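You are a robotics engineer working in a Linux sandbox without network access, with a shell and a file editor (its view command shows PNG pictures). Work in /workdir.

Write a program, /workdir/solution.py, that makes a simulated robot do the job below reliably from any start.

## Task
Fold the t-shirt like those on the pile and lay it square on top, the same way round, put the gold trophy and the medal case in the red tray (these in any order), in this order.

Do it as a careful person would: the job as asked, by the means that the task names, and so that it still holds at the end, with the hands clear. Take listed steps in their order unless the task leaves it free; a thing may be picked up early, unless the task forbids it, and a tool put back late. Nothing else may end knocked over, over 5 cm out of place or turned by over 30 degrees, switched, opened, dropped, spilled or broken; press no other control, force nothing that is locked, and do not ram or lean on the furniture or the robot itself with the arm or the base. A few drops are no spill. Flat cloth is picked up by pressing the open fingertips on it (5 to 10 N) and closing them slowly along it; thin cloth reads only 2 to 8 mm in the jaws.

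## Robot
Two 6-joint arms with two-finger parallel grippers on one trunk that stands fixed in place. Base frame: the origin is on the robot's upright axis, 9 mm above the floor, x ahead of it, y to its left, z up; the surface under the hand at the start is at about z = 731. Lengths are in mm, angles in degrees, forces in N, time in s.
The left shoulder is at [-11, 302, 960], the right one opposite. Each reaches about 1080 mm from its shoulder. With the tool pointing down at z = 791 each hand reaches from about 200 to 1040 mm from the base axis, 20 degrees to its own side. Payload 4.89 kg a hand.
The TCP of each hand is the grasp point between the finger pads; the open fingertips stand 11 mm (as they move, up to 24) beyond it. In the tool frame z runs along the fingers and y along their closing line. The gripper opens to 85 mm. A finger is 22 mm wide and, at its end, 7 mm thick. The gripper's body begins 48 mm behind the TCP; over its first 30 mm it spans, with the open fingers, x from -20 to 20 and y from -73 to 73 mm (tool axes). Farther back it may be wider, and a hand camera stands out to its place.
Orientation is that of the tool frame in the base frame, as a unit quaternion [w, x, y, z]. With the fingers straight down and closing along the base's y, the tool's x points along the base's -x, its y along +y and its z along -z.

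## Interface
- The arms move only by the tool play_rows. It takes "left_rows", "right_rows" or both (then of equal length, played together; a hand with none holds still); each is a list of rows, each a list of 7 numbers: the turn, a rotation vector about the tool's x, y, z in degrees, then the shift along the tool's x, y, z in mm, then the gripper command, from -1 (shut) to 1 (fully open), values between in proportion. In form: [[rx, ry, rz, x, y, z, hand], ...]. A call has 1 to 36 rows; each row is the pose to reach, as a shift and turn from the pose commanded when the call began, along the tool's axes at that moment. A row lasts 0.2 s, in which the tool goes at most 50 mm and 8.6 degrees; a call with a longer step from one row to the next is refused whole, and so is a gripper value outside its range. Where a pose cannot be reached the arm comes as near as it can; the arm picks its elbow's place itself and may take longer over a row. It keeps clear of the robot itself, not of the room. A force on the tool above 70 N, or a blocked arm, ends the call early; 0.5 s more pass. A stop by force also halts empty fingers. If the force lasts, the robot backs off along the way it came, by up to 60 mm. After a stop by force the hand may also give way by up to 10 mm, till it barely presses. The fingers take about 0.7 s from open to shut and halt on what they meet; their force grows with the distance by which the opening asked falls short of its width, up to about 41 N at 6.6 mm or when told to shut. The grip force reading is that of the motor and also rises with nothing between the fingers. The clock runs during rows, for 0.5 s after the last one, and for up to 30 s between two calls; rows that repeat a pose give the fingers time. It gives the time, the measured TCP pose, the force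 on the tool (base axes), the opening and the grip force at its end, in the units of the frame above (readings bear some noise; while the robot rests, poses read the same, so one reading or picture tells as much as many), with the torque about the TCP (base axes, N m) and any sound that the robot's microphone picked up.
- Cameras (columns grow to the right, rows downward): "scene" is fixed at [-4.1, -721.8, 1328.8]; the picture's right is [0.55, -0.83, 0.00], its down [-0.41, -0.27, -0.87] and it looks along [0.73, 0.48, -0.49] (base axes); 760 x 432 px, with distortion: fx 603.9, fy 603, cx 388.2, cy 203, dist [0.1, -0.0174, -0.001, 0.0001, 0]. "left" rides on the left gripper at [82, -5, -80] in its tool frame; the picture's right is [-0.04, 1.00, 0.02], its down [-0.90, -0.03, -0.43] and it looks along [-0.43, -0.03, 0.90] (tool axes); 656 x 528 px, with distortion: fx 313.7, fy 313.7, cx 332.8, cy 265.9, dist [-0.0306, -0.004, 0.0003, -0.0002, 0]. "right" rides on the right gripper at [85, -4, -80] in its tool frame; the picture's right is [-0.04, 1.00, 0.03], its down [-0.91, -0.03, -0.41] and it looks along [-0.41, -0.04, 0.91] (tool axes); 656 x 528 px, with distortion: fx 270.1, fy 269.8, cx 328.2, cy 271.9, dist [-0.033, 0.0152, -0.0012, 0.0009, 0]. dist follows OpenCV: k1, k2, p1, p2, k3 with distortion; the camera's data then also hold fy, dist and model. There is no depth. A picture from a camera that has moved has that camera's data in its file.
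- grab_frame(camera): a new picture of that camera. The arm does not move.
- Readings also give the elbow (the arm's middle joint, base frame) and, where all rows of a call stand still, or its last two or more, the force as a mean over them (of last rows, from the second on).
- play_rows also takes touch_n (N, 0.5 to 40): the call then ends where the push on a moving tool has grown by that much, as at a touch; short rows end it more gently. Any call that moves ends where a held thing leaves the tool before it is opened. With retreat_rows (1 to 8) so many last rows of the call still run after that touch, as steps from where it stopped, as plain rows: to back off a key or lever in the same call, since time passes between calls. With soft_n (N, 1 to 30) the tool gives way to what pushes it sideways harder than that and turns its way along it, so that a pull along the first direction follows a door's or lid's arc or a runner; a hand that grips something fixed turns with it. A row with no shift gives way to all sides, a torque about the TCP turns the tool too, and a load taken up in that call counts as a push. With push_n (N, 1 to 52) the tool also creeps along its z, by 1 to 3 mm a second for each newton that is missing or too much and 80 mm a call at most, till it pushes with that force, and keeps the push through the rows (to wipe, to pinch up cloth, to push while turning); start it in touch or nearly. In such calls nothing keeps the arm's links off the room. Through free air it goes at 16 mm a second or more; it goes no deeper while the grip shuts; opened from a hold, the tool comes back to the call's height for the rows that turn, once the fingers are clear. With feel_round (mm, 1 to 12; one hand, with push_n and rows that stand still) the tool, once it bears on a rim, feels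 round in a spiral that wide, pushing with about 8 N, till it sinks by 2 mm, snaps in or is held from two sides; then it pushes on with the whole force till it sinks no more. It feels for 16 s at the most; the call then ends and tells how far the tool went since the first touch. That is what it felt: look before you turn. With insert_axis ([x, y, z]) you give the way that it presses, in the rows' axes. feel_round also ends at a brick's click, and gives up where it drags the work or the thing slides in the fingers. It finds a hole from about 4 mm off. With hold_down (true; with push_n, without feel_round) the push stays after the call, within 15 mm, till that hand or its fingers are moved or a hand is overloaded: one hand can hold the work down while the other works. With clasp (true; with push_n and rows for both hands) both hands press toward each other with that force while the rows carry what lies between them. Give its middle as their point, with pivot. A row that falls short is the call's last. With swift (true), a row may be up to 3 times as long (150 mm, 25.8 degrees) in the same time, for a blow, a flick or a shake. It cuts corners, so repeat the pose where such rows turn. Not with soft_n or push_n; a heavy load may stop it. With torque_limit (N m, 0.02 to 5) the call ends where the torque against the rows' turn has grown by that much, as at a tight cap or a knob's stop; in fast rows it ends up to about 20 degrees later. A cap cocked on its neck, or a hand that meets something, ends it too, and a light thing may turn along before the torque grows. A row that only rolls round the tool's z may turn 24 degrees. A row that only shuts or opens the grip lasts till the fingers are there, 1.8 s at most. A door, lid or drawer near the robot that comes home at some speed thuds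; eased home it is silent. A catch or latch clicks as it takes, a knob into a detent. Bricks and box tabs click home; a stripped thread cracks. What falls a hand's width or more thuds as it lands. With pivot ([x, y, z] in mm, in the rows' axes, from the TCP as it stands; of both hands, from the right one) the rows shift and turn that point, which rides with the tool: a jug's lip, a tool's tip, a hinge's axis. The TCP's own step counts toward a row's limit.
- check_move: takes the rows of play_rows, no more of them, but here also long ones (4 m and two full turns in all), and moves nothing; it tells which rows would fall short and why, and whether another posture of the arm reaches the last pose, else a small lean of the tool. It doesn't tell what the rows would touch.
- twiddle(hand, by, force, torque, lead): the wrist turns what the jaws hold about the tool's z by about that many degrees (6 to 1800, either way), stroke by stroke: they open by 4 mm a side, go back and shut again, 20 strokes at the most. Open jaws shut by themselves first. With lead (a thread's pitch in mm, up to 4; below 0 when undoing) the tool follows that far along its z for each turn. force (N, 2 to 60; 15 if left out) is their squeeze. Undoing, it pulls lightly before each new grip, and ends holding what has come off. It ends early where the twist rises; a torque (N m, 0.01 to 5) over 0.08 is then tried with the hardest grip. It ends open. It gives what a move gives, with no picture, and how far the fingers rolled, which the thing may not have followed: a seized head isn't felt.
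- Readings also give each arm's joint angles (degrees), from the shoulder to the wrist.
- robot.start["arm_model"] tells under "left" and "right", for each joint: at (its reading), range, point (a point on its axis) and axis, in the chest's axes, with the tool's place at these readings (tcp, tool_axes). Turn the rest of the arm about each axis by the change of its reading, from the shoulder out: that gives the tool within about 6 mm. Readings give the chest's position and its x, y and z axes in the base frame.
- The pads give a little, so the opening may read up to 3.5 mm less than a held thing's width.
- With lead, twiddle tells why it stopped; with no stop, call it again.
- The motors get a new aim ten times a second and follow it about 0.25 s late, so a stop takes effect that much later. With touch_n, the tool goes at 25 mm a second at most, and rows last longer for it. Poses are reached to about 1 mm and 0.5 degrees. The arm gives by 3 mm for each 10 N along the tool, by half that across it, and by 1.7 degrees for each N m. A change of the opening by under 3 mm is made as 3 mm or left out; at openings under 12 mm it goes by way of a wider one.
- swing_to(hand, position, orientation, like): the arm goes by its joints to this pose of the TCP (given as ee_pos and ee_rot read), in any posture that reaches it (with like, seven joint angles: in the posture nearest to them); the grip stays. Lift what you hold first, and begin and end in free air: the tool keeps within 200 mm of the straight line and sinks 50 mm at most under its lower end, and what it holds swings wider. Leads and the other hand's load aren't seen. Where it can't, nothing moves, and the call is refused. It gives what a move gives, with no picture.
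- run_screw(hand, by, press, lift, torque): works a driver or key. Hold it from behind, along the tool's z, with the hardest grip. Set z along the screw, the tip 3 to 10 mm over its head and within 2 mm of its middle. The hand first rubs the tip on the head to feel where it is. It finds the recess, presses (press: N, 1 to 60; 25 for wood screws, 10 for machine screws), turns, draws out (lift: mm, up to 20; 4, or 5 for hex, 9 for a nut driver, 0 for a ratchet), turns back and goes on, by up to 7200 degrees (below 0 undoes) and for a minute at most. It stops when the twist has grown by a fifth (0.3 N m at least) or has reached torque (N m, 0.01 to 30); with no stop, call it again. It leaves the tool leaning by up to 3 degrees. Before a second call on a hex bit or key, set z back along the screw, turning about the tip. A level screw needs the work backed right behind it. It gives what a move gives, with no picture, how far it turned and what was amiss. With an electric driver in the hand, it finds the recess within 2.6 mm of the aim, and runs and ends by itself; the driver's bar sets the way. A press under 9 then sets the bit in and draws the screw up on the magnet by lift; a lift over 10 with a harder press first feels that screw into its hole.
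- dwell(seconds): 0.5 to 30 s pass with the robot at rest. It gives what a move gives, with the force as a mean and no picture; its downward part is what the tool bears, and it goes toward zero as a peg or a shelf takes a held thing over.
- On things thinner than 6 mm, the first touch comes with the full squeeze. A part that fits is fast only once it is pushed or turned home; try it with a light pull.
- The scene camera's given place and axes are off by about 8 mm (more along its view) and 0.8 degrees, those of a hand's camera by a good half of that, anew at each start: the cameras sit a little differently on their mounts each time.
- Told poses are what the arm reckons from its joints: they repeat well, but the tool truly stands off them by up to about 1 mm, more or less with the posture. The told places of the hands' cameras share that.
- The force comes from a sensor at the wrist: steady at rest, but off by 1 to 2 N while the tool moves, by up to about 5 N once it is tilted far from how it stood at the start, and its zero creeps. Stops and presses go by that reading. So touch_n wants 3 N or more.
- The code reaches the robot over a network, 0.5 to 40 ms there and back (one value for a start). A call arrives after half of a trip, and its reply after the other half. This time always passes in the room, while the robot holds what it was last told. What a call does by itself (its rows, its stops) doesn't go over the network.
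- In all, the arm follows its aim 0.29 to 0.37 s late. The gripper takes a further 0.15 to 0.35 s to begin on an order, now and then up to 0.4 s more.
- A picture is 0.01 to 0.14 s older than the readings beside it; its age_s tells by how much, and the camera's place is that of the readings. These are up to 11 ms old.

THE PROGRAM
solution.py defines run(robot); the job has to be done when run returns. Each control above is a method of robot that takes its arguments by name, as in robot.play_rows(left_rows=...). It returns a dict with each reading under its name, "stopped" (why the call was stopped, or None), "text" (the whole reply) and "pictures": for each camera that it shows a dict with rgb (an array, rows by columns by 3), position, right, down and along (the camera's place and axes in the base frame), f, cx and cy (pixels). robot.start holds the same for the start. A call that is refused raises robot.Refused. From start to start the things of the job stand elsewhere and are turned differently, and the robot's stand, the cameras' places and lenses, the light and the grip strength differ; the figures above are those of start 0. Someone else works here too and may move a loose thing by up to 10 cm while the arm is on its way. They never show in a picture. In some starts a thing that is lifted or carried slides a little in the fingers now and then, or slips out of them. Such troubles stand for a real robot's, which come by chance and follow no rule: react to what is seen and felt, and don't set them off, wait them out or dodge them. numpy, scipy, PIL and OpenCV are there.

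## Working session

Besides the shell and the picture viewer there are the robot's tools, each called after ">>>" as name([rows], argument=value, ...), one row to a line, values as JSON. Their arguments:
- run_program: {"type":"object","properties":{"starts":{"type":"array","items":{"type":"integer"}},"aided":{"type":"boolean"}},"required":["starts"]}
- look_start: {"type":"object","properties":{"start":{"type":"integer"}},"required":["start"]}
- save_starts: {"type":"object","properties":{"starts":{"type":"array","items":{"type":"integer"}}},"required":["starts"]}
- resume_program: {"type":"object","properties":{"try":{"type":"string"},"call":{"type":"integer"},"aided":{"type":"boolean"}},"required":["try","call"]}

Start 0 reads:
clock: 0.0
left_ee_pos: [600.9, -62.3, 982.1]
left_ee_rot: [-0.001, -0.002, 1.0, 0.0]
left_wrist_force: [0.0, 0.0, 0.0]
left_torque: [0.0, 0.0, 0.0]
left_opening: 85.1
left_gripper_force: 0.1
left_joint angles: [31.1, 33.0, 0.0, 70.5, 103.5, 89.9, 31.3]
left_elbow: [254.9, 295.0, 1316.2]
right_ee_pos: [584.1, -532.5, 988.6]
right_ee_rot: [0.0, 0.0, 1.0, 0.0]
right_wrist_force: [0.0, 0.0, 0.0]
right_torque: [0.0, 0.0, 0.0]
right_opening: 85.1
right_gripper_force: 0.1
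right_joint angles: [-26.6, 7.7, 0.0, 104.9, 112.6, 90.0, -26.6]
right_elbow: [113.9, -439.1, 1380.8]
chest position: [-0.0, 0.0, 959.9]
chest axes: [[1.0, 0.0005, 0.0], [-0.0005, 1.0, 0.0], [0.0, 0.0, 1.0]]
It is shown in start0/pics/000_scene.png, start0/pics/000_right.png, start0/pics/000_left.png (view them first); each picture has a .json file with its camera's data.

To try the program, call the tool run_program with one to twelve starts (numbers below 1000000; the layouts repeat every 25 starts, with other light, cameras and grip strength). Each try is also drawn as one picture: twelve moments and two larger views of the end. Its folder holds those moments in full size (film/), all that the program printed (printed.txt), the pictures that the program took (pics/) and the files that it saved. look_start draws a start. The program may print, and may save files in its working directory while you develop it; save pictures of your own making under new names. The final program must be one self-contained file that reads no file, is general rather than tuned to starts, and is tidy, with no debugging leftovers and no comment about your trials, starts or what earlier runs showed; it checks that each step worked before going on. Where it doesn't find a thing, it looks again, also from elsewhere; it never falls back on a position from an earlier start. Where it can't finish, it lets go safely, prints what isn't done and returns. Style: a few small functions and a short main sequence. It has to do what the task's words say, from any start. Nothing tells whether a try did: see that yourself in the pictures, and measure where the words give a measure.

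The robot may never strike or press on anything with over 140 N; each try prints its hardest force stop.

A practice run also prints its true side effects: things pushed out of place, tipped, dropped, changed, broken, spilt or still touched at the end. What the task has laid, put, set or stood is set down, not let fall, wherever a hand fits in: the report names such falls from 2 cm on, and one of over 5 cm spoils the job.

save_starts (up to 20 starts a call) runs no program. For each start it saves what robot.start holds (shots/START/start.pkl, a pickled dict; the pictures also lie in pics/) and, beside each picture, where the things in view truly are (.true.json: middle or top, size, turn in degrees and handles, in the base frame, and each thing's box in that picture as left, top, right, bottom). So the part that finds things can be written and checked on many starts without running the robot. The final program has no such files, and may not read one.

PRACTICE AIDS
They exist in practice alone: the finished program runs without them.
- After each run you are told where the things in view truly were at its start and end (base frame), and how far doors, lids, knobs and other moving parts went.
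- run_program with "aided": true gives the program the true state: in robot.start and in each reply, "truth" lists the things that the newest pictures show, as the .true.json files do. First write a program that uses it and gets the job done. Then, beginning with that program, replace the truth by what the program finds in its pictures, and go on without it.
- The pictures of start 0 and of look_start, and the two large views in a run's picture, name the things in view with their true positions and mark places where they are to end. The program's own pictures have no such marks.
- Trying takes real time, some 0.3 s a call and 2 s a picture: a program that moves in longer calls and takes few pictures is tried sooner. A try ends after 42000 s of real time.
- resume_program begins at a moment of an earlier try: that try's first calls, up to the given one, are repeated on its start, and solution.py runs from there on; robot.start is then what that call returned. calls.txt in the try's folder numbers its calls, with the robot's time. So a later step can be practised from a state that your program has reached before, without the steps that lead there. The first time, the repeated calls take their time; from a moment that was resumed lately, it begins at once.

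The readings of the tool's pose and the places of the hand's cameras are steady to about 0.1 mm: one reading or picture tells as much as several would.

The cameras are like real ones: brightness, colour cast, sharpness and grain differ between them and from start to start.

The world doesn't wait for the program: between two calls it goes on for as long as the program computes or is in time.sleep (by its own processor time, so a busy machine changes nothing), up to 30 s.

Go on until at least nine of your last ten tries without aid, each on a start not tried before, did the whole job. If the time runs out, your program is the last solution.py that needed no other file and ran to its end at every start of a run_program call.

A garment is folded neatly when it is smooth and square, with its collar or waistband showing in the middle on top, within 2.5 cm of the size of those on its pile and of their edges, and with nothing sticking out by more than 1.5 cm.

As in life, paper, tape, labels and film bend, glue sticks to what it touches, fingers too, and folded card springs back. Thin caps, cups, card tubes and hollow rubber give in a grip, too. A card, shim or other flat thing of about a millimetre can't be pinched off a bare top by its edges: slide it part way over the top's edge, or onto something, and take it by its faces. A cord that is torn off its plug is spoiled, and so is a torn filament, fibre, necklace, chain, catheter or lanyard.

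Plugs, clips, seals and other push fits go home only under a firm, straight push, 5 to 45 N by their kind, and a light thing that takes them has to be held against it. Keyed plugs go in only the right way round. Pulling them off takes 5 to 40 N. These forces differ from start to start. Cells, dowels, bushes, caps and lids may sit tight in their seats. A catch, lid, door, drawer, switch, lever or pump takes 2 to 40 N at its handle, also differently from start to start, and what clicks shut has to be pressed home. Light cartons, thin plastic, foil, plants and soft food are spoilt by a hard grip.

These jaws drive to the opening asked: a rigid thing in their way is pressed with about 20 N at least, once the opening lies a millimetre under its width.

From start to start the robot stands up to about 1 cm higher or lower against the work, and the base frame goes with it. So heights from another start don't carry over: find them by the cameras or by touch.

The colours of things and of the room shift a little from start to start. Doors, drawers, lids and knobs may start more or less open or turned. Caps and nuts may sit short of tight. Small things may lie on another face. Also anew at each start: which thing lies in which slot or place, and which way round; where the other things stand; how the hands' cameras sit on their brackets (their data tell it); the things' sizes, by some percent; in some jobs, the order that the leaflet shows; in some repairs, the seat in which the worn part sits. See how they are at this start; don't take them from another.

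```bash
cd /workdir; ls -laR . | head -50; cat start0/pics/*.json; nproc; free -g; python3 -c "import cv2, scipy, numpy; print(cv2.__version__, scipy.__version__, numpy.__version__)"; pip list 2>/dev/null
```

```text
.:
total 16
drwxr-xr-x  4 agent agent 4096 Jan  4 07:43 .
drwxr-xr-x 22 root  root  4096 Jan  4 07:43 ..
drwxr-xr-x  2 agent agent 4096 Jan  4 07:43 pics
drwxr-xr-x  3 agent agent 4096 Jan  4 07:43 start0

./pics:
total 8
drwxr-xr-x 2 agent agent 4096 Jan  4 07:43 .
drwxr-xr-x 4 agent agent 4096 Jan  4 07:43 ..

./start0:
total 12
drwxr-xr-x 3 agent agent 4096 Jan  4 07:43 .
drwxr-xr-x 4 agent agent 4096 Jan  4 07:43 ..
drwxr-xr-x 2 agent agent 4096 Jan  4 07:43 pics

./start0/pics:
total 1292
drwxr-xr-x 2 agent agent   4096 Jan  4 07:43 .
drwxr-xr-x 3 agent agent   4096 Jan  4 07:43 ..
-rw-r--r-- 1 agent agent    276 Jan  1  1970 000_left.json
-rw-r--r-- 1 agent agent 383909 Jan  1  1970 000_left.png
-rw-r--r-- 1 agent agent    277 Jan  1  1970 000_right.json
-rw-r--r-- 1 agent agent 442397 Jan  1  1970 000_right.png
-rw-r--r-- 1 agent agent    270 Jan  1  1970 000_scene.json
-rw-r--r-- 1 agent agent 469694 Jan  1  1970 000_scene.png
{"position": [519.9, -67.4, 1062.4], "right": [0.0401, 0.999, -0.0162], "down": [0.9052, -0.0296, 0.4238], "along": [0.4229, -0.0316, -0.9056], "f": 313.7, "cx": 332.8, "cy": 265.9, "fy": 313.7, "dist": [-0.0306, -0.004, 0.0003, -0.0002, 0], "model": "radial", "age_s": 0.032}{"position": [500.8, -537.4, 1067.4], "right": [0.0418, 0.9988, -0.0249], "down": [0.9125, -0.0281, 0.4081], "along": [0.4069, -0.0397, -0.9126], "f": 270.1, "cx": 328.2, "cy": 271.9, "fy": 269.8, "dist": [-0.033, 0.0152, -0.0012, 0.0009, 0], "model": "radial", "age_s": 0.023}{"position": [-4.1, -721.8, 1328.8], "right": [0.5527, -0.8333, 0.0], "down": [-0.4094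, -0.2715, -0.871], "along": [0.7259, 0.4815, -0.4912], "f": 603.9, "cx": 388.2, "cy": 203.0, "fy": 603.0, "dist": [0.1, -0.0174, -0.001, 0.0001, 0], "model": "radial", "age_s": 0.059}2
               total        used        free      shared  buff/cache   available
Mem:               3           0           3           0           0           3
Swap:              0           0           0
4.12.0 1.16.1 2.3.5
```

View /workdir/start0/pics/000_scene.png

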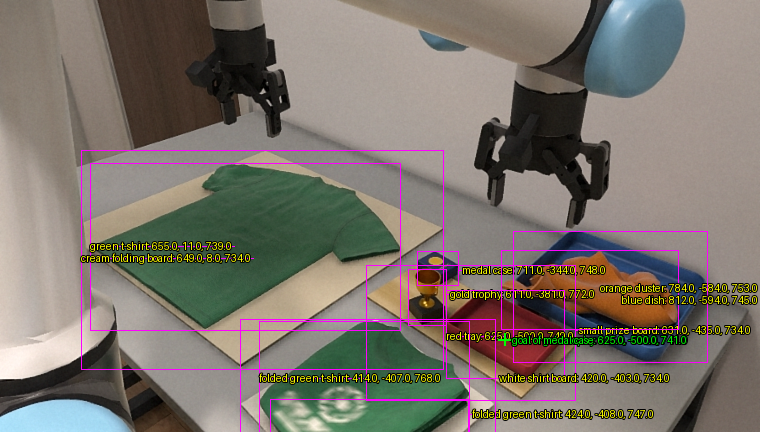

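View /workdir/start0/pics/000_right.png

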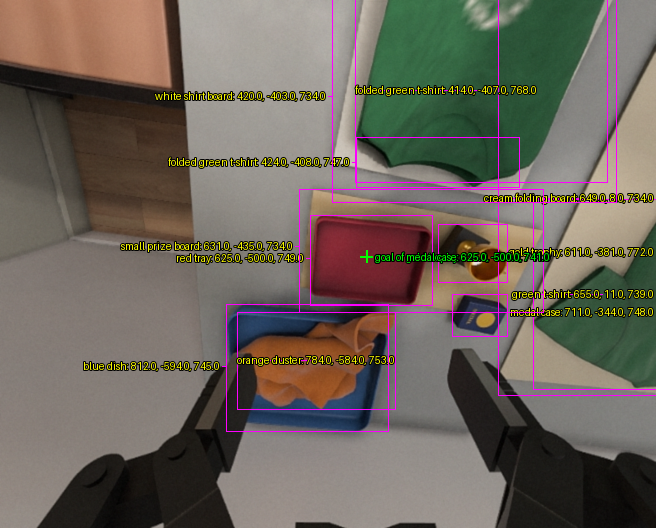

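View /workdir/start0/pics/000_left.png

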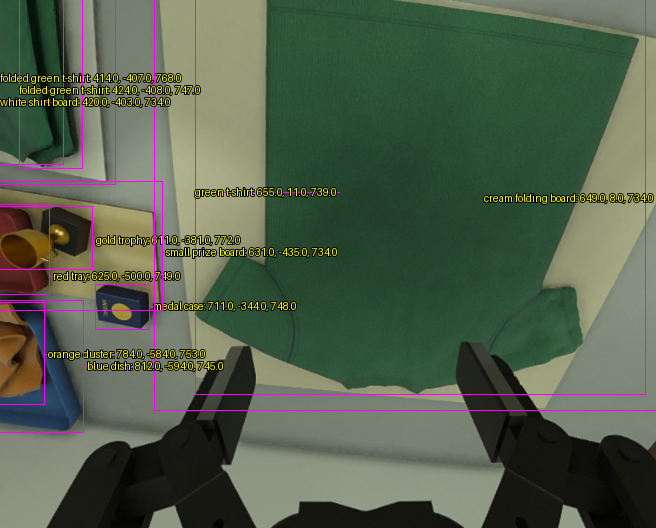

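>>> save_starts(starts=[0,1,2,3,4,5,6,7,8,9,10,11])

```text
shots/0: start.pkl, pics/000_scene.true.json, pics/000_right.true.json, pics/000_left.true.json
shots/1: start.pkl, pics/000_scene.true.json, pics/000_right.true.json, pics/000_left.true.json
shots/2: start.pkl, pics/000_scene.true.json, pics/000_right.true.json, pics/000_left.true.json
shots/3: start.pkl, pics/000_scene.true.json, pics/000_right.true.json, pics/000_left.true.json
shots/4: start.pkl, pics/000_scene.true.json, pics/000_right.true.json, pics/000_left.true.json
shots/5: start.pkl, pics/000_scene.true.json, pics/000_right.true.json, pics/000_left.true.json
shots/6: start.pkl, pics/000_scene.true.json, pics/000_right.true.json, pics/000_left.true.json
shots/7: start.pkl, pics/000_scene.true.json, pics/000_right.true.json, pics/000_left.true.json
shots/8: start.pkl, pics/000_scene.true.json, pics/000_right.true.json, pics/000_left.true.json
shots/9: start.pkl, pics/000_scene.true.json, pics/000_right.true.json, pics/000_left.true.json
shots/10: start.pkl, pics/000_scene.true.json, pics/000_right.true.json, pics/000_left.true.json
shots/11: start.pkl, pics/000_scene.true.json, pics/000_right.true.json, pics/000_left.true.json
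```

>>> save_starts(starts=[12,13,14,15,16,17,18,19,20,21,22,23,24])

```text
shots/12: start.pkl, pics/000_scene.true.json, pics/000_right.true.json, pics/000_left.true.json
shots/13: start.pkl, pics/000_scene.true.json, pics/000_right.true.json, pics/000_left.true.json
shots/14: start.pkl, pics/000_scene.true.json, pics/000_right.true.json, pics/000_left.true.json
shots/15: start.pkl, pics/000_scene.true.json, pics/000_right.true.json, pics/000_left.true.json
shots/16: start.pkl, pics/000_scene.true.json, pics/000_right.true.json, pics/000_left.true.json
shots/17: start.pkl, pics/000_scene.true.json, pics/000_right.true.json, pics/000_left.true.json
shots/18: start.pkl, pics/000_scene.true.json, pics/000_right.true.json, pics/000_left.true.json
shots/19: start.pkl, pics/000_scene.true.json, pics/000_right.true.json, pics/000_left.true.json
shots/20: start.pkl, pics/000_scene.true.json, pics/000_right.true.json, pics/000_left.true.json
shots/21: start.pkl, pics/000_scene.true.json, pics/000_right.true.json, pics/000_left.true.json
shots/22: start.pkl, pics/000_scene.true.json, pics/000_right.true.json, pics/000_left.true.json
shots/23: start.pkl, pics/000_scene.true.json, pics/000_right.true.json, pics/000_left.true.json
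shots/24: start.pkl, pics/000_scene.true.json, pics/000_right.true.json, pics/000_left.true.json
```

```bash
cd /workdir; ls -R shots/0; cat shots/0/pics/000_scene.true.json; echo; python3 -c "
import pickle
d=pickle.load(open('shots/0/start.pkl','rb'))
for k,v in d.items():
    if k=='pictures':
        for c,p in v.items():
            print(c,{a:(b if a!='rgb' else b.shape) for a,b in p.items()})
    else: print(k,repr(v))
"
```

```text
shots/0:
pics
start.pkl

shots/0/pics:
000_left.json
000_left.png
000_left.true.json
000_right.json
000_right.png
000_right.true.json
000_scene.json
000_scene.png
000_scene.true.json
{"time_s": 0.0, "things": [{"name": "green t-shirt", "centre": [655.0, 11.0, 739.0], "corners": [[448.0, 206.0, 739.0], [404.0, -124.0, 739.0], [740.0, -252.0, 739.0], [795.0, 245.0, 739.0]], "top_z": 753.0, "own_corners": [[404.0, -124.0, 739.0], [448.0, 206.0, 739.0], [802.0, 235.0, 739.0], [740.0, -252.0, 739.0]], "lies_open": 1.0, "neck": [853.0, -13.0, 739.0], "box": [90, 163, 400, 330]}, {"name": "gold trophy", "centre": [611.0, -381.0, 772.0], "size": [41.0, 41.0, 70.0], "yaw": 62.0, "tilt": 0, "foot_top_z": [737.0, 807.0], "box": [408, 269, 446, 325]}, {"name": "prize tray", "top": [625.0, -500.0, 741.0], "size": [133.0, 97.0], "yaw": -98.0}, {"name": "medal case", "centre": [711.0, -344.0, 748.0], "size": [43.0, 55.0, 21.0], "yaw": -15.0, "tilt": 0, "foot_top_z": [737.0, 758.0], "box": [417, 251, 458, 285]}, {"name": "red tray", "centre": [625.0, -500.0, 749.0], "size": [138.0, 102.0, 24.0], "yaw": -98.0, "tilt": 0, "foot_top_z": [737.0, 760.0], "box": [446, 290, 564, 378]}, {"name": "cream folding board", "centre": [649.0, 8.0, 734.0], "size": [525.0, 465.0, 6.0], "yaw": -98.0, "tilt": 0, "foot_top_z": [731.0, 737.0], "box": [81, 150, 443, 369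]}, {"name": "small prize board", "centre": [631.0, -435.0, 734.0], "size": [291.0, 132.0, 6.0], "yaw": -102.0, "tilt": 0, "foot_top_z": [731.0, 737.0], "box": [366, 265, 575, 400]}, {"name": "folded green t-shirt", "centre": [414.0, -407.0, 768.0], "size": [189.0, 229.0, 21.0], "yaw": -102.0, "tilt": 0, "foot_top_z": [758.0, 778.0], "box": [259, 321, 469, 435]}, {"name": "orange duster", "centre": [784.0, -584.0, 753.0], "corners": [[688.0, -469.0, 764.0], [767.0, -696.0, 759.0], [872.0, -648.0, 751.0], [842.0, -518.0, 751.0]], "top_z": 797.0, "own_corners": [[803.0, -570.0, 738.0], [849.0, -669.0, 739.0], [844.0, -568.0, 786.0], [688.0, -469.0, 764.0]], "lies_open": 0.35, "box": [501, 250, 678, 329]}, {"name": "folded green t-shirt", "centre": [424.0, -408.0, 747.0], "size": [189.0, 229.0, 21.0], "yaw": -105.0, "tilt": 0, "foot_top_z": [734.0, 759.0], "box": [270, 399, 468, 435]}, {"name": "white shirt board", "centre": [420.0, -403.0, 734.0], "size": [224.0, 234.0, 6.0], "yaw": -104.0, "tilt": 0, "foot_top_z": [731.0, 737.0], "box": [240, 319, 495, 435]}, {"name": "blue dish", "centre": [812.0, -594.0, 745.0], "size": [227.0, 221.0, 28.0], "yaw": -97.0, "tilt": 0, "foot_top_z": [731.0, 759.0], "box": [513, 231, 707, 362]}]}
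stopped None
text 'clock: 0.0\nleft_ee_pos: [600.9, -62.3, 982.1]\nleft_ee_rot: [-0.001, -0.002, 1.0, 0.0]\nleft_wrist_force: [0.0, 0.0, 0.0]\nleft_torque: [0.0, 0.0, 0.0]\nleft_opening: 85.1\nleft_gripper_force: 0.1\nleft_joint angles: [31.1, 33.0, 0.0, 70.5, 103.5, 89.9, 31.3]\nleft_elbow: [254.9, 295.0, 1316.2]\nright_ee_pos: [584.1, -532.5, 988.6]\nright_ee_rot: [0.0, 0.0, 1.0, 0.0]\nright_wrist_force: [0.0, 0.0, 0.0]\nright_torque: [0.0, 0.0, 0.0]\nright_opening: 85.1\nright_gripper_force: 0.1\nright_joint angles: [-26.6, 7.7, 0.0, 104.9, 112.6, 90.0, -26.6]\nright_elbow: [113.9, -439.1, 1380.8]\nchest position: [-0.0, 0.0, 959.9]\nchest axes: [[1.0, 0.0005, 0.0], [-0.0005, 1.0, 0.0], [0.0, 0.0, 1.0]]'
clock 0.0
left_ee_pos [600.9, -62.3, 982.1]
left_ee_rot [-0.001, -0.002, 1.0, 0.0]
left_wrist_force [0.0, 0.0, 0.0]
left_torque [0.0, 0.0, 0.0]
left_opening 85.1
left_gripper_force 0.1
left_joint angles [31.1, 33.0, 0.0, 70.5, 103.5, 89.9, 31.3]
left_elbow [254.9, 295.0, 1316.2]
right_ee_pos [584.1, -532.5, 988.6]
right_ee_rot [0.0, 0.0, 1.0, 0.0]
right_wrist_force [0.0, 0.0, 0.0]
right_torque [0.0, 0.0, 0.0]
right_opening 85.1
right_gripper_force 0.1
right_joint angles [-26.6, 7.7, 0.0, 104.9, 112.6, 90.0, -26.6]
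right_elbow [113.9, -439.1, 1380.8]
chest position [-0.0, 0.0, 959.9]
chest axes [[1.0, 0.0005, 0.0], [-0.0005, 1.0, 0.0], [0.0, 0.0, 1.0]]
scene {'position': array([  -4.1, -721.8, 1328.8]), 'right': array([ 0.5527, -0.8333,  0.    ]), 'down': array([-0.4094, -0.2715, -0.871 ]), 'along': array([ 0.7259,  0.4815, -0.4912]), 'f': 603.9, 'cx': 388.2, 'cy': 203.0, 'fy': 603.0, 'dist': array([ 0.1   , -0.0174, -0.001 ,  0.0001,  0.    ]), 'model': 'radial', 'age_s': 0.059, 'rgb': (432, 760, 3)}
right {'position': array([ 500.8, -537.4, 1067.4]), 'right': array([ 0.0418,  0.9988, -0.0249]), 'down': array([ 0.9125, -0.0281,  0.4081]), 'along': array([ 0.4069, -0.0397, -0.9126]), 'f': 270.1, 'cx': 328.2, 'cy': 271.9, 'fy': 269.8, 'dist': array([-0.033 ,  0.0152, -0.0012,  0.0009,  0.    ]), 'model': 'radial', 'age_s': 0.023, 'rgb': (528, 656, 3)}
left {'position': array([ 519.9,  -67.4, 1062.4]), 'right': array([ 0.0401,  0.999 , -0.0162]), 'down': array([ 0.9052, -0.0296,  0.4238]), 'along': array([ 0.4229, -0.0316, -0.9056]), 'f': 313.7, 'cx': 332.8, 'cy': 265.9, 'fy': 313.7, 'dist': array([-0.0306, -0.004 ,  0.0003, -0.0002,  0.    ]), 'model': 'radial', 'age_s': 0.032, 'rgb': (528, 656, 3)}
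arm_model {'left': {'at': [31.07, 33.04, 0.0, 70.53, 103.54, 89.94, 31.27], 'range': [[-170.0, 170.0], [-95.0, 112.0], [0.0, 0.0], [2.0, 164.0], [-66.0, 273.0], [-170.0, 170.0], [-175.0, 175.0]], 'point': [[60.0, 420.0, 0.0], [-11.2, 301.8, 0.0], [-11.2, 301.8, 0.0], [254.9, 294.4, 356.3], [581.2, 97.7, 264.2], [515.7, -11.1, 264.2], [601.2, -62.7, 164.2]], 'axis': [[0.0, 0.0, -1.0], [0.5161, 0.8565, 0.0], [0.0, 0.0, 0.0], [0.5161, 0.8565, 0.0], [-0.5161, -0.8565, 0.0], [0.8565, -0.5161, -0.0006], [0.001, 0.0006, 1.0]], 'slides': [False, False, False, False, False, False, False], 'tcp': [601.1, -62.8, 22.1], 'tool_axes': [[-1.0, -0.0034, 0.001], [-0.0034, 1.0, -0.0006], [-0.001, -0.0006, -1.0]]}, 'right': {'at': [-26.61, 7.68, 0.0, 104.91, 112.61, 90.0, -26.62], 'range': [[-170.0, 170.0], [-95.0, 112.0], [0.0, 0.0], [2.0, 164.0], [-66.0, 273.0], [-170.0, 170.0], [-175.0, 175.0]], 'point': [[60.0, -420.0, 0.0], [121.8, -296.6, 0.0], [121.8, -296.6, 0.0], [113.9, -439.2, 421.2], [437.5, -601.3, 270.6], [494.4, -487.7, 270.6], [583.8, -532.5, 170.6]], 'axis': [[0.0, 0.0, 1.0], [0.4479, 0.8941, 0.0], [0.0, 0.0, 0.0], [0.4479, 0.8941, 0.0], [-0.4479, -0.8941, 0.0], [-0.8941, 0.4479, -0.0003], [0.0003, -0.0002, -1.0]], 'slides': [False, False, False, False, False, False, False], 'tcp': [583.9, -532.6, 28.6], 'tool_axes': [[-1.0, -0.0001, -0.0003], [-0.0001, 1.0, -0.0002], [0.0003, -0.0002, -1.0]]}}
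```

```bash
cd /workdir; mkdir -p dev v; cat > dev/truth.py <<'E'
import json,pickle,numpy as np
def truth(s):
    T={}
    for c in ('scene','left','right'):
        for t in json.load(open(f'/workdir/shots/{s}/pics/000_{c}.true.json'))['things']:
            k=(t['name'],tuple(t.get('centre',t.get('top',[]))))
            t=dict(t); t.pop('box',None)
            T[k]=t
    return list(T.values())
def start(s): return pickle.load(open(f'/workdir/shots/{s}/start.pkl','rb'))
E
python3 -c "
import sys; sys.path.insert(0,'dev')
from truth import *
for s in range(25):
    d=start(s)
    print('==',s,d['left_ee_pos'],d['right_ee_pos'],d['pictures']['scene']['position'],[d['pictures'][c]['f'] for c in ('left','right')])
    if s<9:
      for t in sorted(truth(s),key=lambda t:t['name']):
        print('  ',t['name'],*[ (f'{k}={np.array(v).astype(int).tolist()}').replace(' ','') for k,v in t.items() if k in('centre','size','yaw','neck') or (k=='own_corners' and 'shirt' in t['name'])])
"
python3 -c "
from PIL import Image
for part,(a,b) in enumerate([(1,13),(13,25)]):
    im=Image.new('RGB',(3*660,4*375))
    for i,s in enumerate(range(a,b)):
        im.paste(Image.open(f'shots/{s}/pics/000_scene.png').resize((660,375)),((i%3)*660,(i//3)*375))
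    im.save(f'v/sc{part}.jpg',quality=90)
"
```

```text
== 0 [600.9, -62.3, 982.1] [584.1, -532.5, 988.6] [  -4.1 -721.8 1328.8] [313.7, 270.1]
   blue dish centre=[812,-594,745] size=[227,221,28] yaw=-97
   cream folding board centre=[649,8,734] size=[525,465,6] yaw=-98
   folded green t-shirt centre=[414,-407,768] size=[189,229,21] yaw=-102
   folded green t-shirt centre=[424,-408,747] size=[189,229,21] yaw=-105
   gold trophy centre=[611,-381,772] size=[41,41,70] yaw=62
   green t-shirt centre=[655,11,739] own_corners=[[404,-124,739],[448,206,739],[802,235,739],[740,-252,739]] neck=[853,-13,739]
   medal case centre=[711,-344,748] size=[43,55,21] yaw=-15
   orange duster centre=[784,-584,753]
   prize tray size=[133,97] yaw=-98
   red tray centre=[625,-500,749] size=[138,102,24] yaw=-98
   small prize board centre=[631,-435,734] size=[291,132,6] yaw=-102
   white shirt board centre=[420,-403,734] size=[224,234,6] yaw=-104
== 1 [660.4, 118.0, 991.3] [525.8, -382.6, 1061.4] [ 729.1 -682.6 1525.5] [340.2, 286.1]
   cream folding board centre=[574,193,750] size=[567,479,6] yaw=-88
   folded green t-shirt centre=[461,-276,784] size=[189,229,21] yaw=-87
   folded green t-shirt centre=[471,-273,763] size=[189,229,21] yaw=-89
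   gold trophy centre=[750,-151,786] size=[40,40,67] yaw=-171
   green t-shirt centre=[578,179,758] own_corners=[[354,19,755],[350,353,755],[724,363,754],[704,-55,755]] neck=[720,142,768]
   medal case centre=[661,-183,763] size=[46,59,19] yaw=96
   orange duster centre=[867,-342,771]
   prize tray size=[132,99] yaw=89
   red tray centre=[701,-342,764] size=[138,105,22] yaw=89
   small prize board centre=[690,-270,750] size=[277,134,6] yaw=-90
   white shirt board centre=[466,-271,750] size=[212,245,6] yaw=-88
== 2 [616.4, 169.2, 1092.7] [649.6, -286.9, 1022.2] [ 900.9  622.1 1377.6] [299.7, 267.8]
   cream folding board centre=[695,243,750] size=[512,446,6] yaw=-85
   folded green t-shirt centre=[618,-202,784] size=[189,229,21] yaw=-81
   folded green t-shirt centre=[629,-195,763] size=[189,229,21] yaw=-84
   gold trophy centre=[899,-107,789] size=[37,37,72] yaw=41
   green t-shirt centre=[699,233,757] own_corners=[[485,57,755],[460,390,755],[836,429,754],[839,3,755]] neck=[817,203,764]
   medal case centre=[806,-119,763] size=[48,61,21] yaw=165
   orange duster centre=[1020,-277,771]
   prize tray size=[127,97] yaw=94
   red tray centre=[837,-278,763] size=[133,103,21] yaw=94
   small prize board centre=[848,-207,750] size=[289,129,6] yaw=-87
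   white shirt board centre=[623,-196,750] size=[215,259,6] yaw=-82
== 3 [558.7, 43.3, 1036.0] [516.8, -591.5, 976.8] [  570.4 -1108.8  1792.7] [308.0, 238.8]
   blue dish centre=[826,-479,748] size=[224,194,30] yaw=-90
   cream folding board centre=[521,85,736] size=[555,457,6] yaw=-93
   folded green t-shirt centre=[415,-353,771] size=[189,229,21] yaw=-90
   folded green t-shirt centre=[425,-350,750] size=[189,229,21] yaw=-93
   gold trophy centre=[660,-323,772] size=[35,35,65] yaw=177
   green t-shirt centre=[526,79,743] own_corners=[[287,-69,741],[307,263,741],[604,168,763],[630,-171,741]] neck=[728,75,741]
   medal case centre=[732,-263,748] size=[47,60,22] yaw=-33
   orange duster centre=[797,-472,758]
   prize tray size=[137,97] yaw=89
   red tray centre=[641,-453,751] size=[143,103,23] yaw=89
   small prize board centre=[643,-393,736] size=[287,137,6] yaw=-91
   white shirt board centre=[420,-349,736] size=[226,261,6] yaw=-91
== 4 [656.3, 74.6, 981.7] [611.3, -525.2, 1082.2] [  171.2 -1181.3  1508.6] [285.9, 269.8]
   blue dish centre=[820,-597,754] size=[235,198,29] yaw=-104
   cream folding board centre=[667,31,743] size=[550,439,6] yaw=-98
   folded green t-shirt centre=[446,-382,776] size=[189,229,21] yaw=-96
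   folded green t-shirt centre=[459,-377,755] size=[189,229,21] yaw=-98
   gold trophy centre=[666,-317,777] size=[39,39,64] yaw=-107
   green t-shirt centre=[672,29,748] own_corners=[[424,-100,747],[467,227,747],[823,262,748],[748,-237,748]] neck=[873,0,747]
   medal case centre=[741,-326,756] size=[46,58,21] yaw=26
   orange duster centre=[794,-583,763]
   prize tray size=[131,106] yaw=77
   red tray centre=[654,-482,757] size=[137,112,23] yaw=77
   small prize board centre=[672,-431,742] size=[282,122,6] yaw=-108
   white shirt board centre=[451,-378,742] size=[213,261,6] yaw=-97
== 5 [567.9, 195.9, 997.6] [683.7, -250.2, 989.2] [ 732.7  701.3 1358.5] [279.3, 314.9]
   blue dish centre=[989,-202,760] size=[240,216,29] yaw=-74
   cream folding board centre=[538,270,749] size=[532,453,6] yaw=-71
   folded green t-shirt centre=[535,-164,783] size=[189,229,21] yaw=-80
   folded green t-shirt centre=[545,-163,762] size=[189,229,21] yaw=-83
   gold trophy centre=[747,-104,786] size=[40,40,67] yaw=-146
   green t-shirt centre=[544,273,754] own_corners=[[381,38,754],[270,352,754],[568,549,755],[737,73,755]] neck=[735,340,754]
   medal case centre=[792,-43,762] size=[43,55,20] yaw=-10
   orange duster centre=[960,-203,769]
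   prize tray size=[133,106] yaw=105
   red tray centre=[793,-229,763] size=[139,112,22] yaw=105
   small prize board centre=[776,-162,749] size=[287,136,6] yaw=-75
   white shirt board centre=[540,-158,749] size=[202,252,6] yaw=-82
== 6 [612.0, 13.3, 983.1] [596.3, -458.4, 1060.4] [ 697.  -811.9 1487.8] [308.8, 292.7]
   blue dish centre=[907,-410,757] size=[256,210,31] yaw=-91
   cream folding board centre=[614,117,745] size=[564,480,6] yaw=-88
   folded green t-shirt centre=[480,-332,779] size=[189,229,21] yaw=-88
   folded green t-shirt centre=[490,-328,758] size=[189,229,21] yaw=-91
   gold trophy centre=[703,-302,783] size=[36,36,70] yaw=-63
   green t-shirt centre=[633,126,751] own_corners=[[416,-57,749],[394,276,749],[740,369,749],[774,-102,750]] neck=[818,159,749]
   medal case centre=[759,-248,758] size=[44,56,19] yaw=-38
   orange duster centre=[881,-401,766]
   prize tray size=[141,100] yaw=91
   red tray centre=[705,-440,759] size=[147,106,23] yaw=91
   small prize board centre=[710,-361,745] size=[303,122,6] yaw=-91
   white shirt board centre=[485,-327,745] size=[196,260,6] yaw=-90
== 7 [560.9, -10.8, 1015.3] [513.7, -539.8, 998.8] [ 785.6  426.6 1400.8] [259.6, 303.1]
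   blue dish centre=[760,-545,765] size=[244,212,32] yaw=-100
   cream folding board centre=[551,42,752] size=[564,480,6] yaw=-99
   folded green t-shirt centre=[371,-382,785] size=[189,229,21] yaw=-101
   folded green t-shirt centre=[381,-383,764] size=[189,229,21] yaw=-104
   gold trophy centre=[572,-356,790] size=[39,39,71] yaw=-141
   green t-shirt centre=[557,41,757] own_corners=[[311,-81,759],[353,240,757],[709,273,757],[632,-226,757]] neck=[757,10,756]
   medal case centre=[608,-265,766] size=[41,52,21] yaw=-102
   orange duster centre=[735,-533,773]
   prize tray size=[130,112] yaw=77
   red tray centre=[566,-469,766] size=[136,118,22] yaw=77
   small prize board centre=[580,-404,752] size=[279,128,6] yaw=-103
   white shirt board centre=[377,-379,751] size=[196,240,6] yaw=-102
== 8 [630.0, 192.1, 989.1] [630.5, -368.2, 1019.8] [ 804.3  656.2 1358. ] [311.1, 292.5]
   cream folding board centre=[632,225,742] size=[529,469,6] yaw=-79
   folded green t-shirt centre=[586,-217,776] size=[189,229,21] yaw=-83
   folded green t-shirt centre=[595,-215,755] size=[189,229,21] yaw=-86
   gold trophy centre=[805,-98,782] size=[38,38,72] yaw=142
   green t-shirt centre=[638,227,747] own_corners=[[443,18,747],[378,345,747],[701,496,748],[799,1,748]] neck=[836,266,747]
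   medal case centre=[850,-82,756] size=[43,55,21] yaw=-160
   prize tray size=[131,96] yaw=99
   red tray centre=[837,-281,756] size=[137,102,21] yaw=99
   small prize board centre=[817,-205,742] size=[312,127,6] yaw=-81
   white shirt board centre=[590,-212,742] size=[205,263,6] yaw=-85
== 9 [615.4, 71.7, 1002.0] [493.4, -342.7, 1027.4] [ -200.6 -1049.9  2080.1] [267.3, 318.7]
== 10 [610.2, 9.1, 1002.9] [545.7, -589.9, 1075.4] [ -263.1 -1005.1  1497.2] [314.6, 262.3]
== 11 [587.9, 168.5, 1005.0] [518.0, -213.8, 1039.3] [ 975.2 -587.5 1409.6] [281.6, 280.6]
== 12 [548.3, 113.7, 1034.0] [575.8, -264.2, 992.7] [ 712.5 -917.3 1768.9] [285.1, 276.0]
== 13 [560.4, -6.5, 1081.1] [529.5, -562.2, 1031.1] [ 795.1  435.6 1424.2] [276.5, 282.3]
== 14 [654.0, 304.8, 1080.8] [685.1, -352.5, 1008.7] [ 811.2  711.2 1346.4] [259.9, 297.3]
== 15 [669.8, 244.2, 1039.5] [709.1, -381.1, 1005.4] [ 236.   602.1 1332.9] [294.0, 278.3]
== 16 [636.2, 165.6, 1029.6] [581.3, -365.2, 1003.4] [ 877.3 -735.1 1354.1] [275.1, 257.4]
== 17 [647.1, 22.0, 979.4] [397.4, -477.7, 981.7] [ 611.  -930.9 1378.8] [296.3, 295.7]
== 18 [560.5, 19.2, 1025.5] [481.8, -454.6, 1000.9] [ 800.   306.5 1599.6] [289.3, 295.5]
== 19 [559.9, -8.2, 996.4] [437.7, -496.1, 1015.5] [ 863.1  192.5 1576.8] [357.0, 280.1]
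== 20 [470.2, -62.1, 972.9] [414.1, -619.6, 984.1] [ 707.7  180.9 1589. ] [287.4, 290.5]
== 21 [560.1, -0.0, 1040.3] [530.0, -443.7, 1066.5] [ 758.8  322.8 1583.7] [299.1, 288.1]
== 22 [706.7, 248.8, 1004.4] [644.3, -321.0, 1001.8] [ 282.1 -743.7 1336.2] [304.2, 287.4]
== 23 [645.9, 171.4, 1019.5] [643.2, -433.6, 995.4] [ 868.8 -725.7 1484.1] [278.2, 297.9]
== 24 [560.2, 22.8, 1026.5] [562.6, -416.8, 982.7] [ 767.1 -570.  1610.9] [254.4, 303.3]
```

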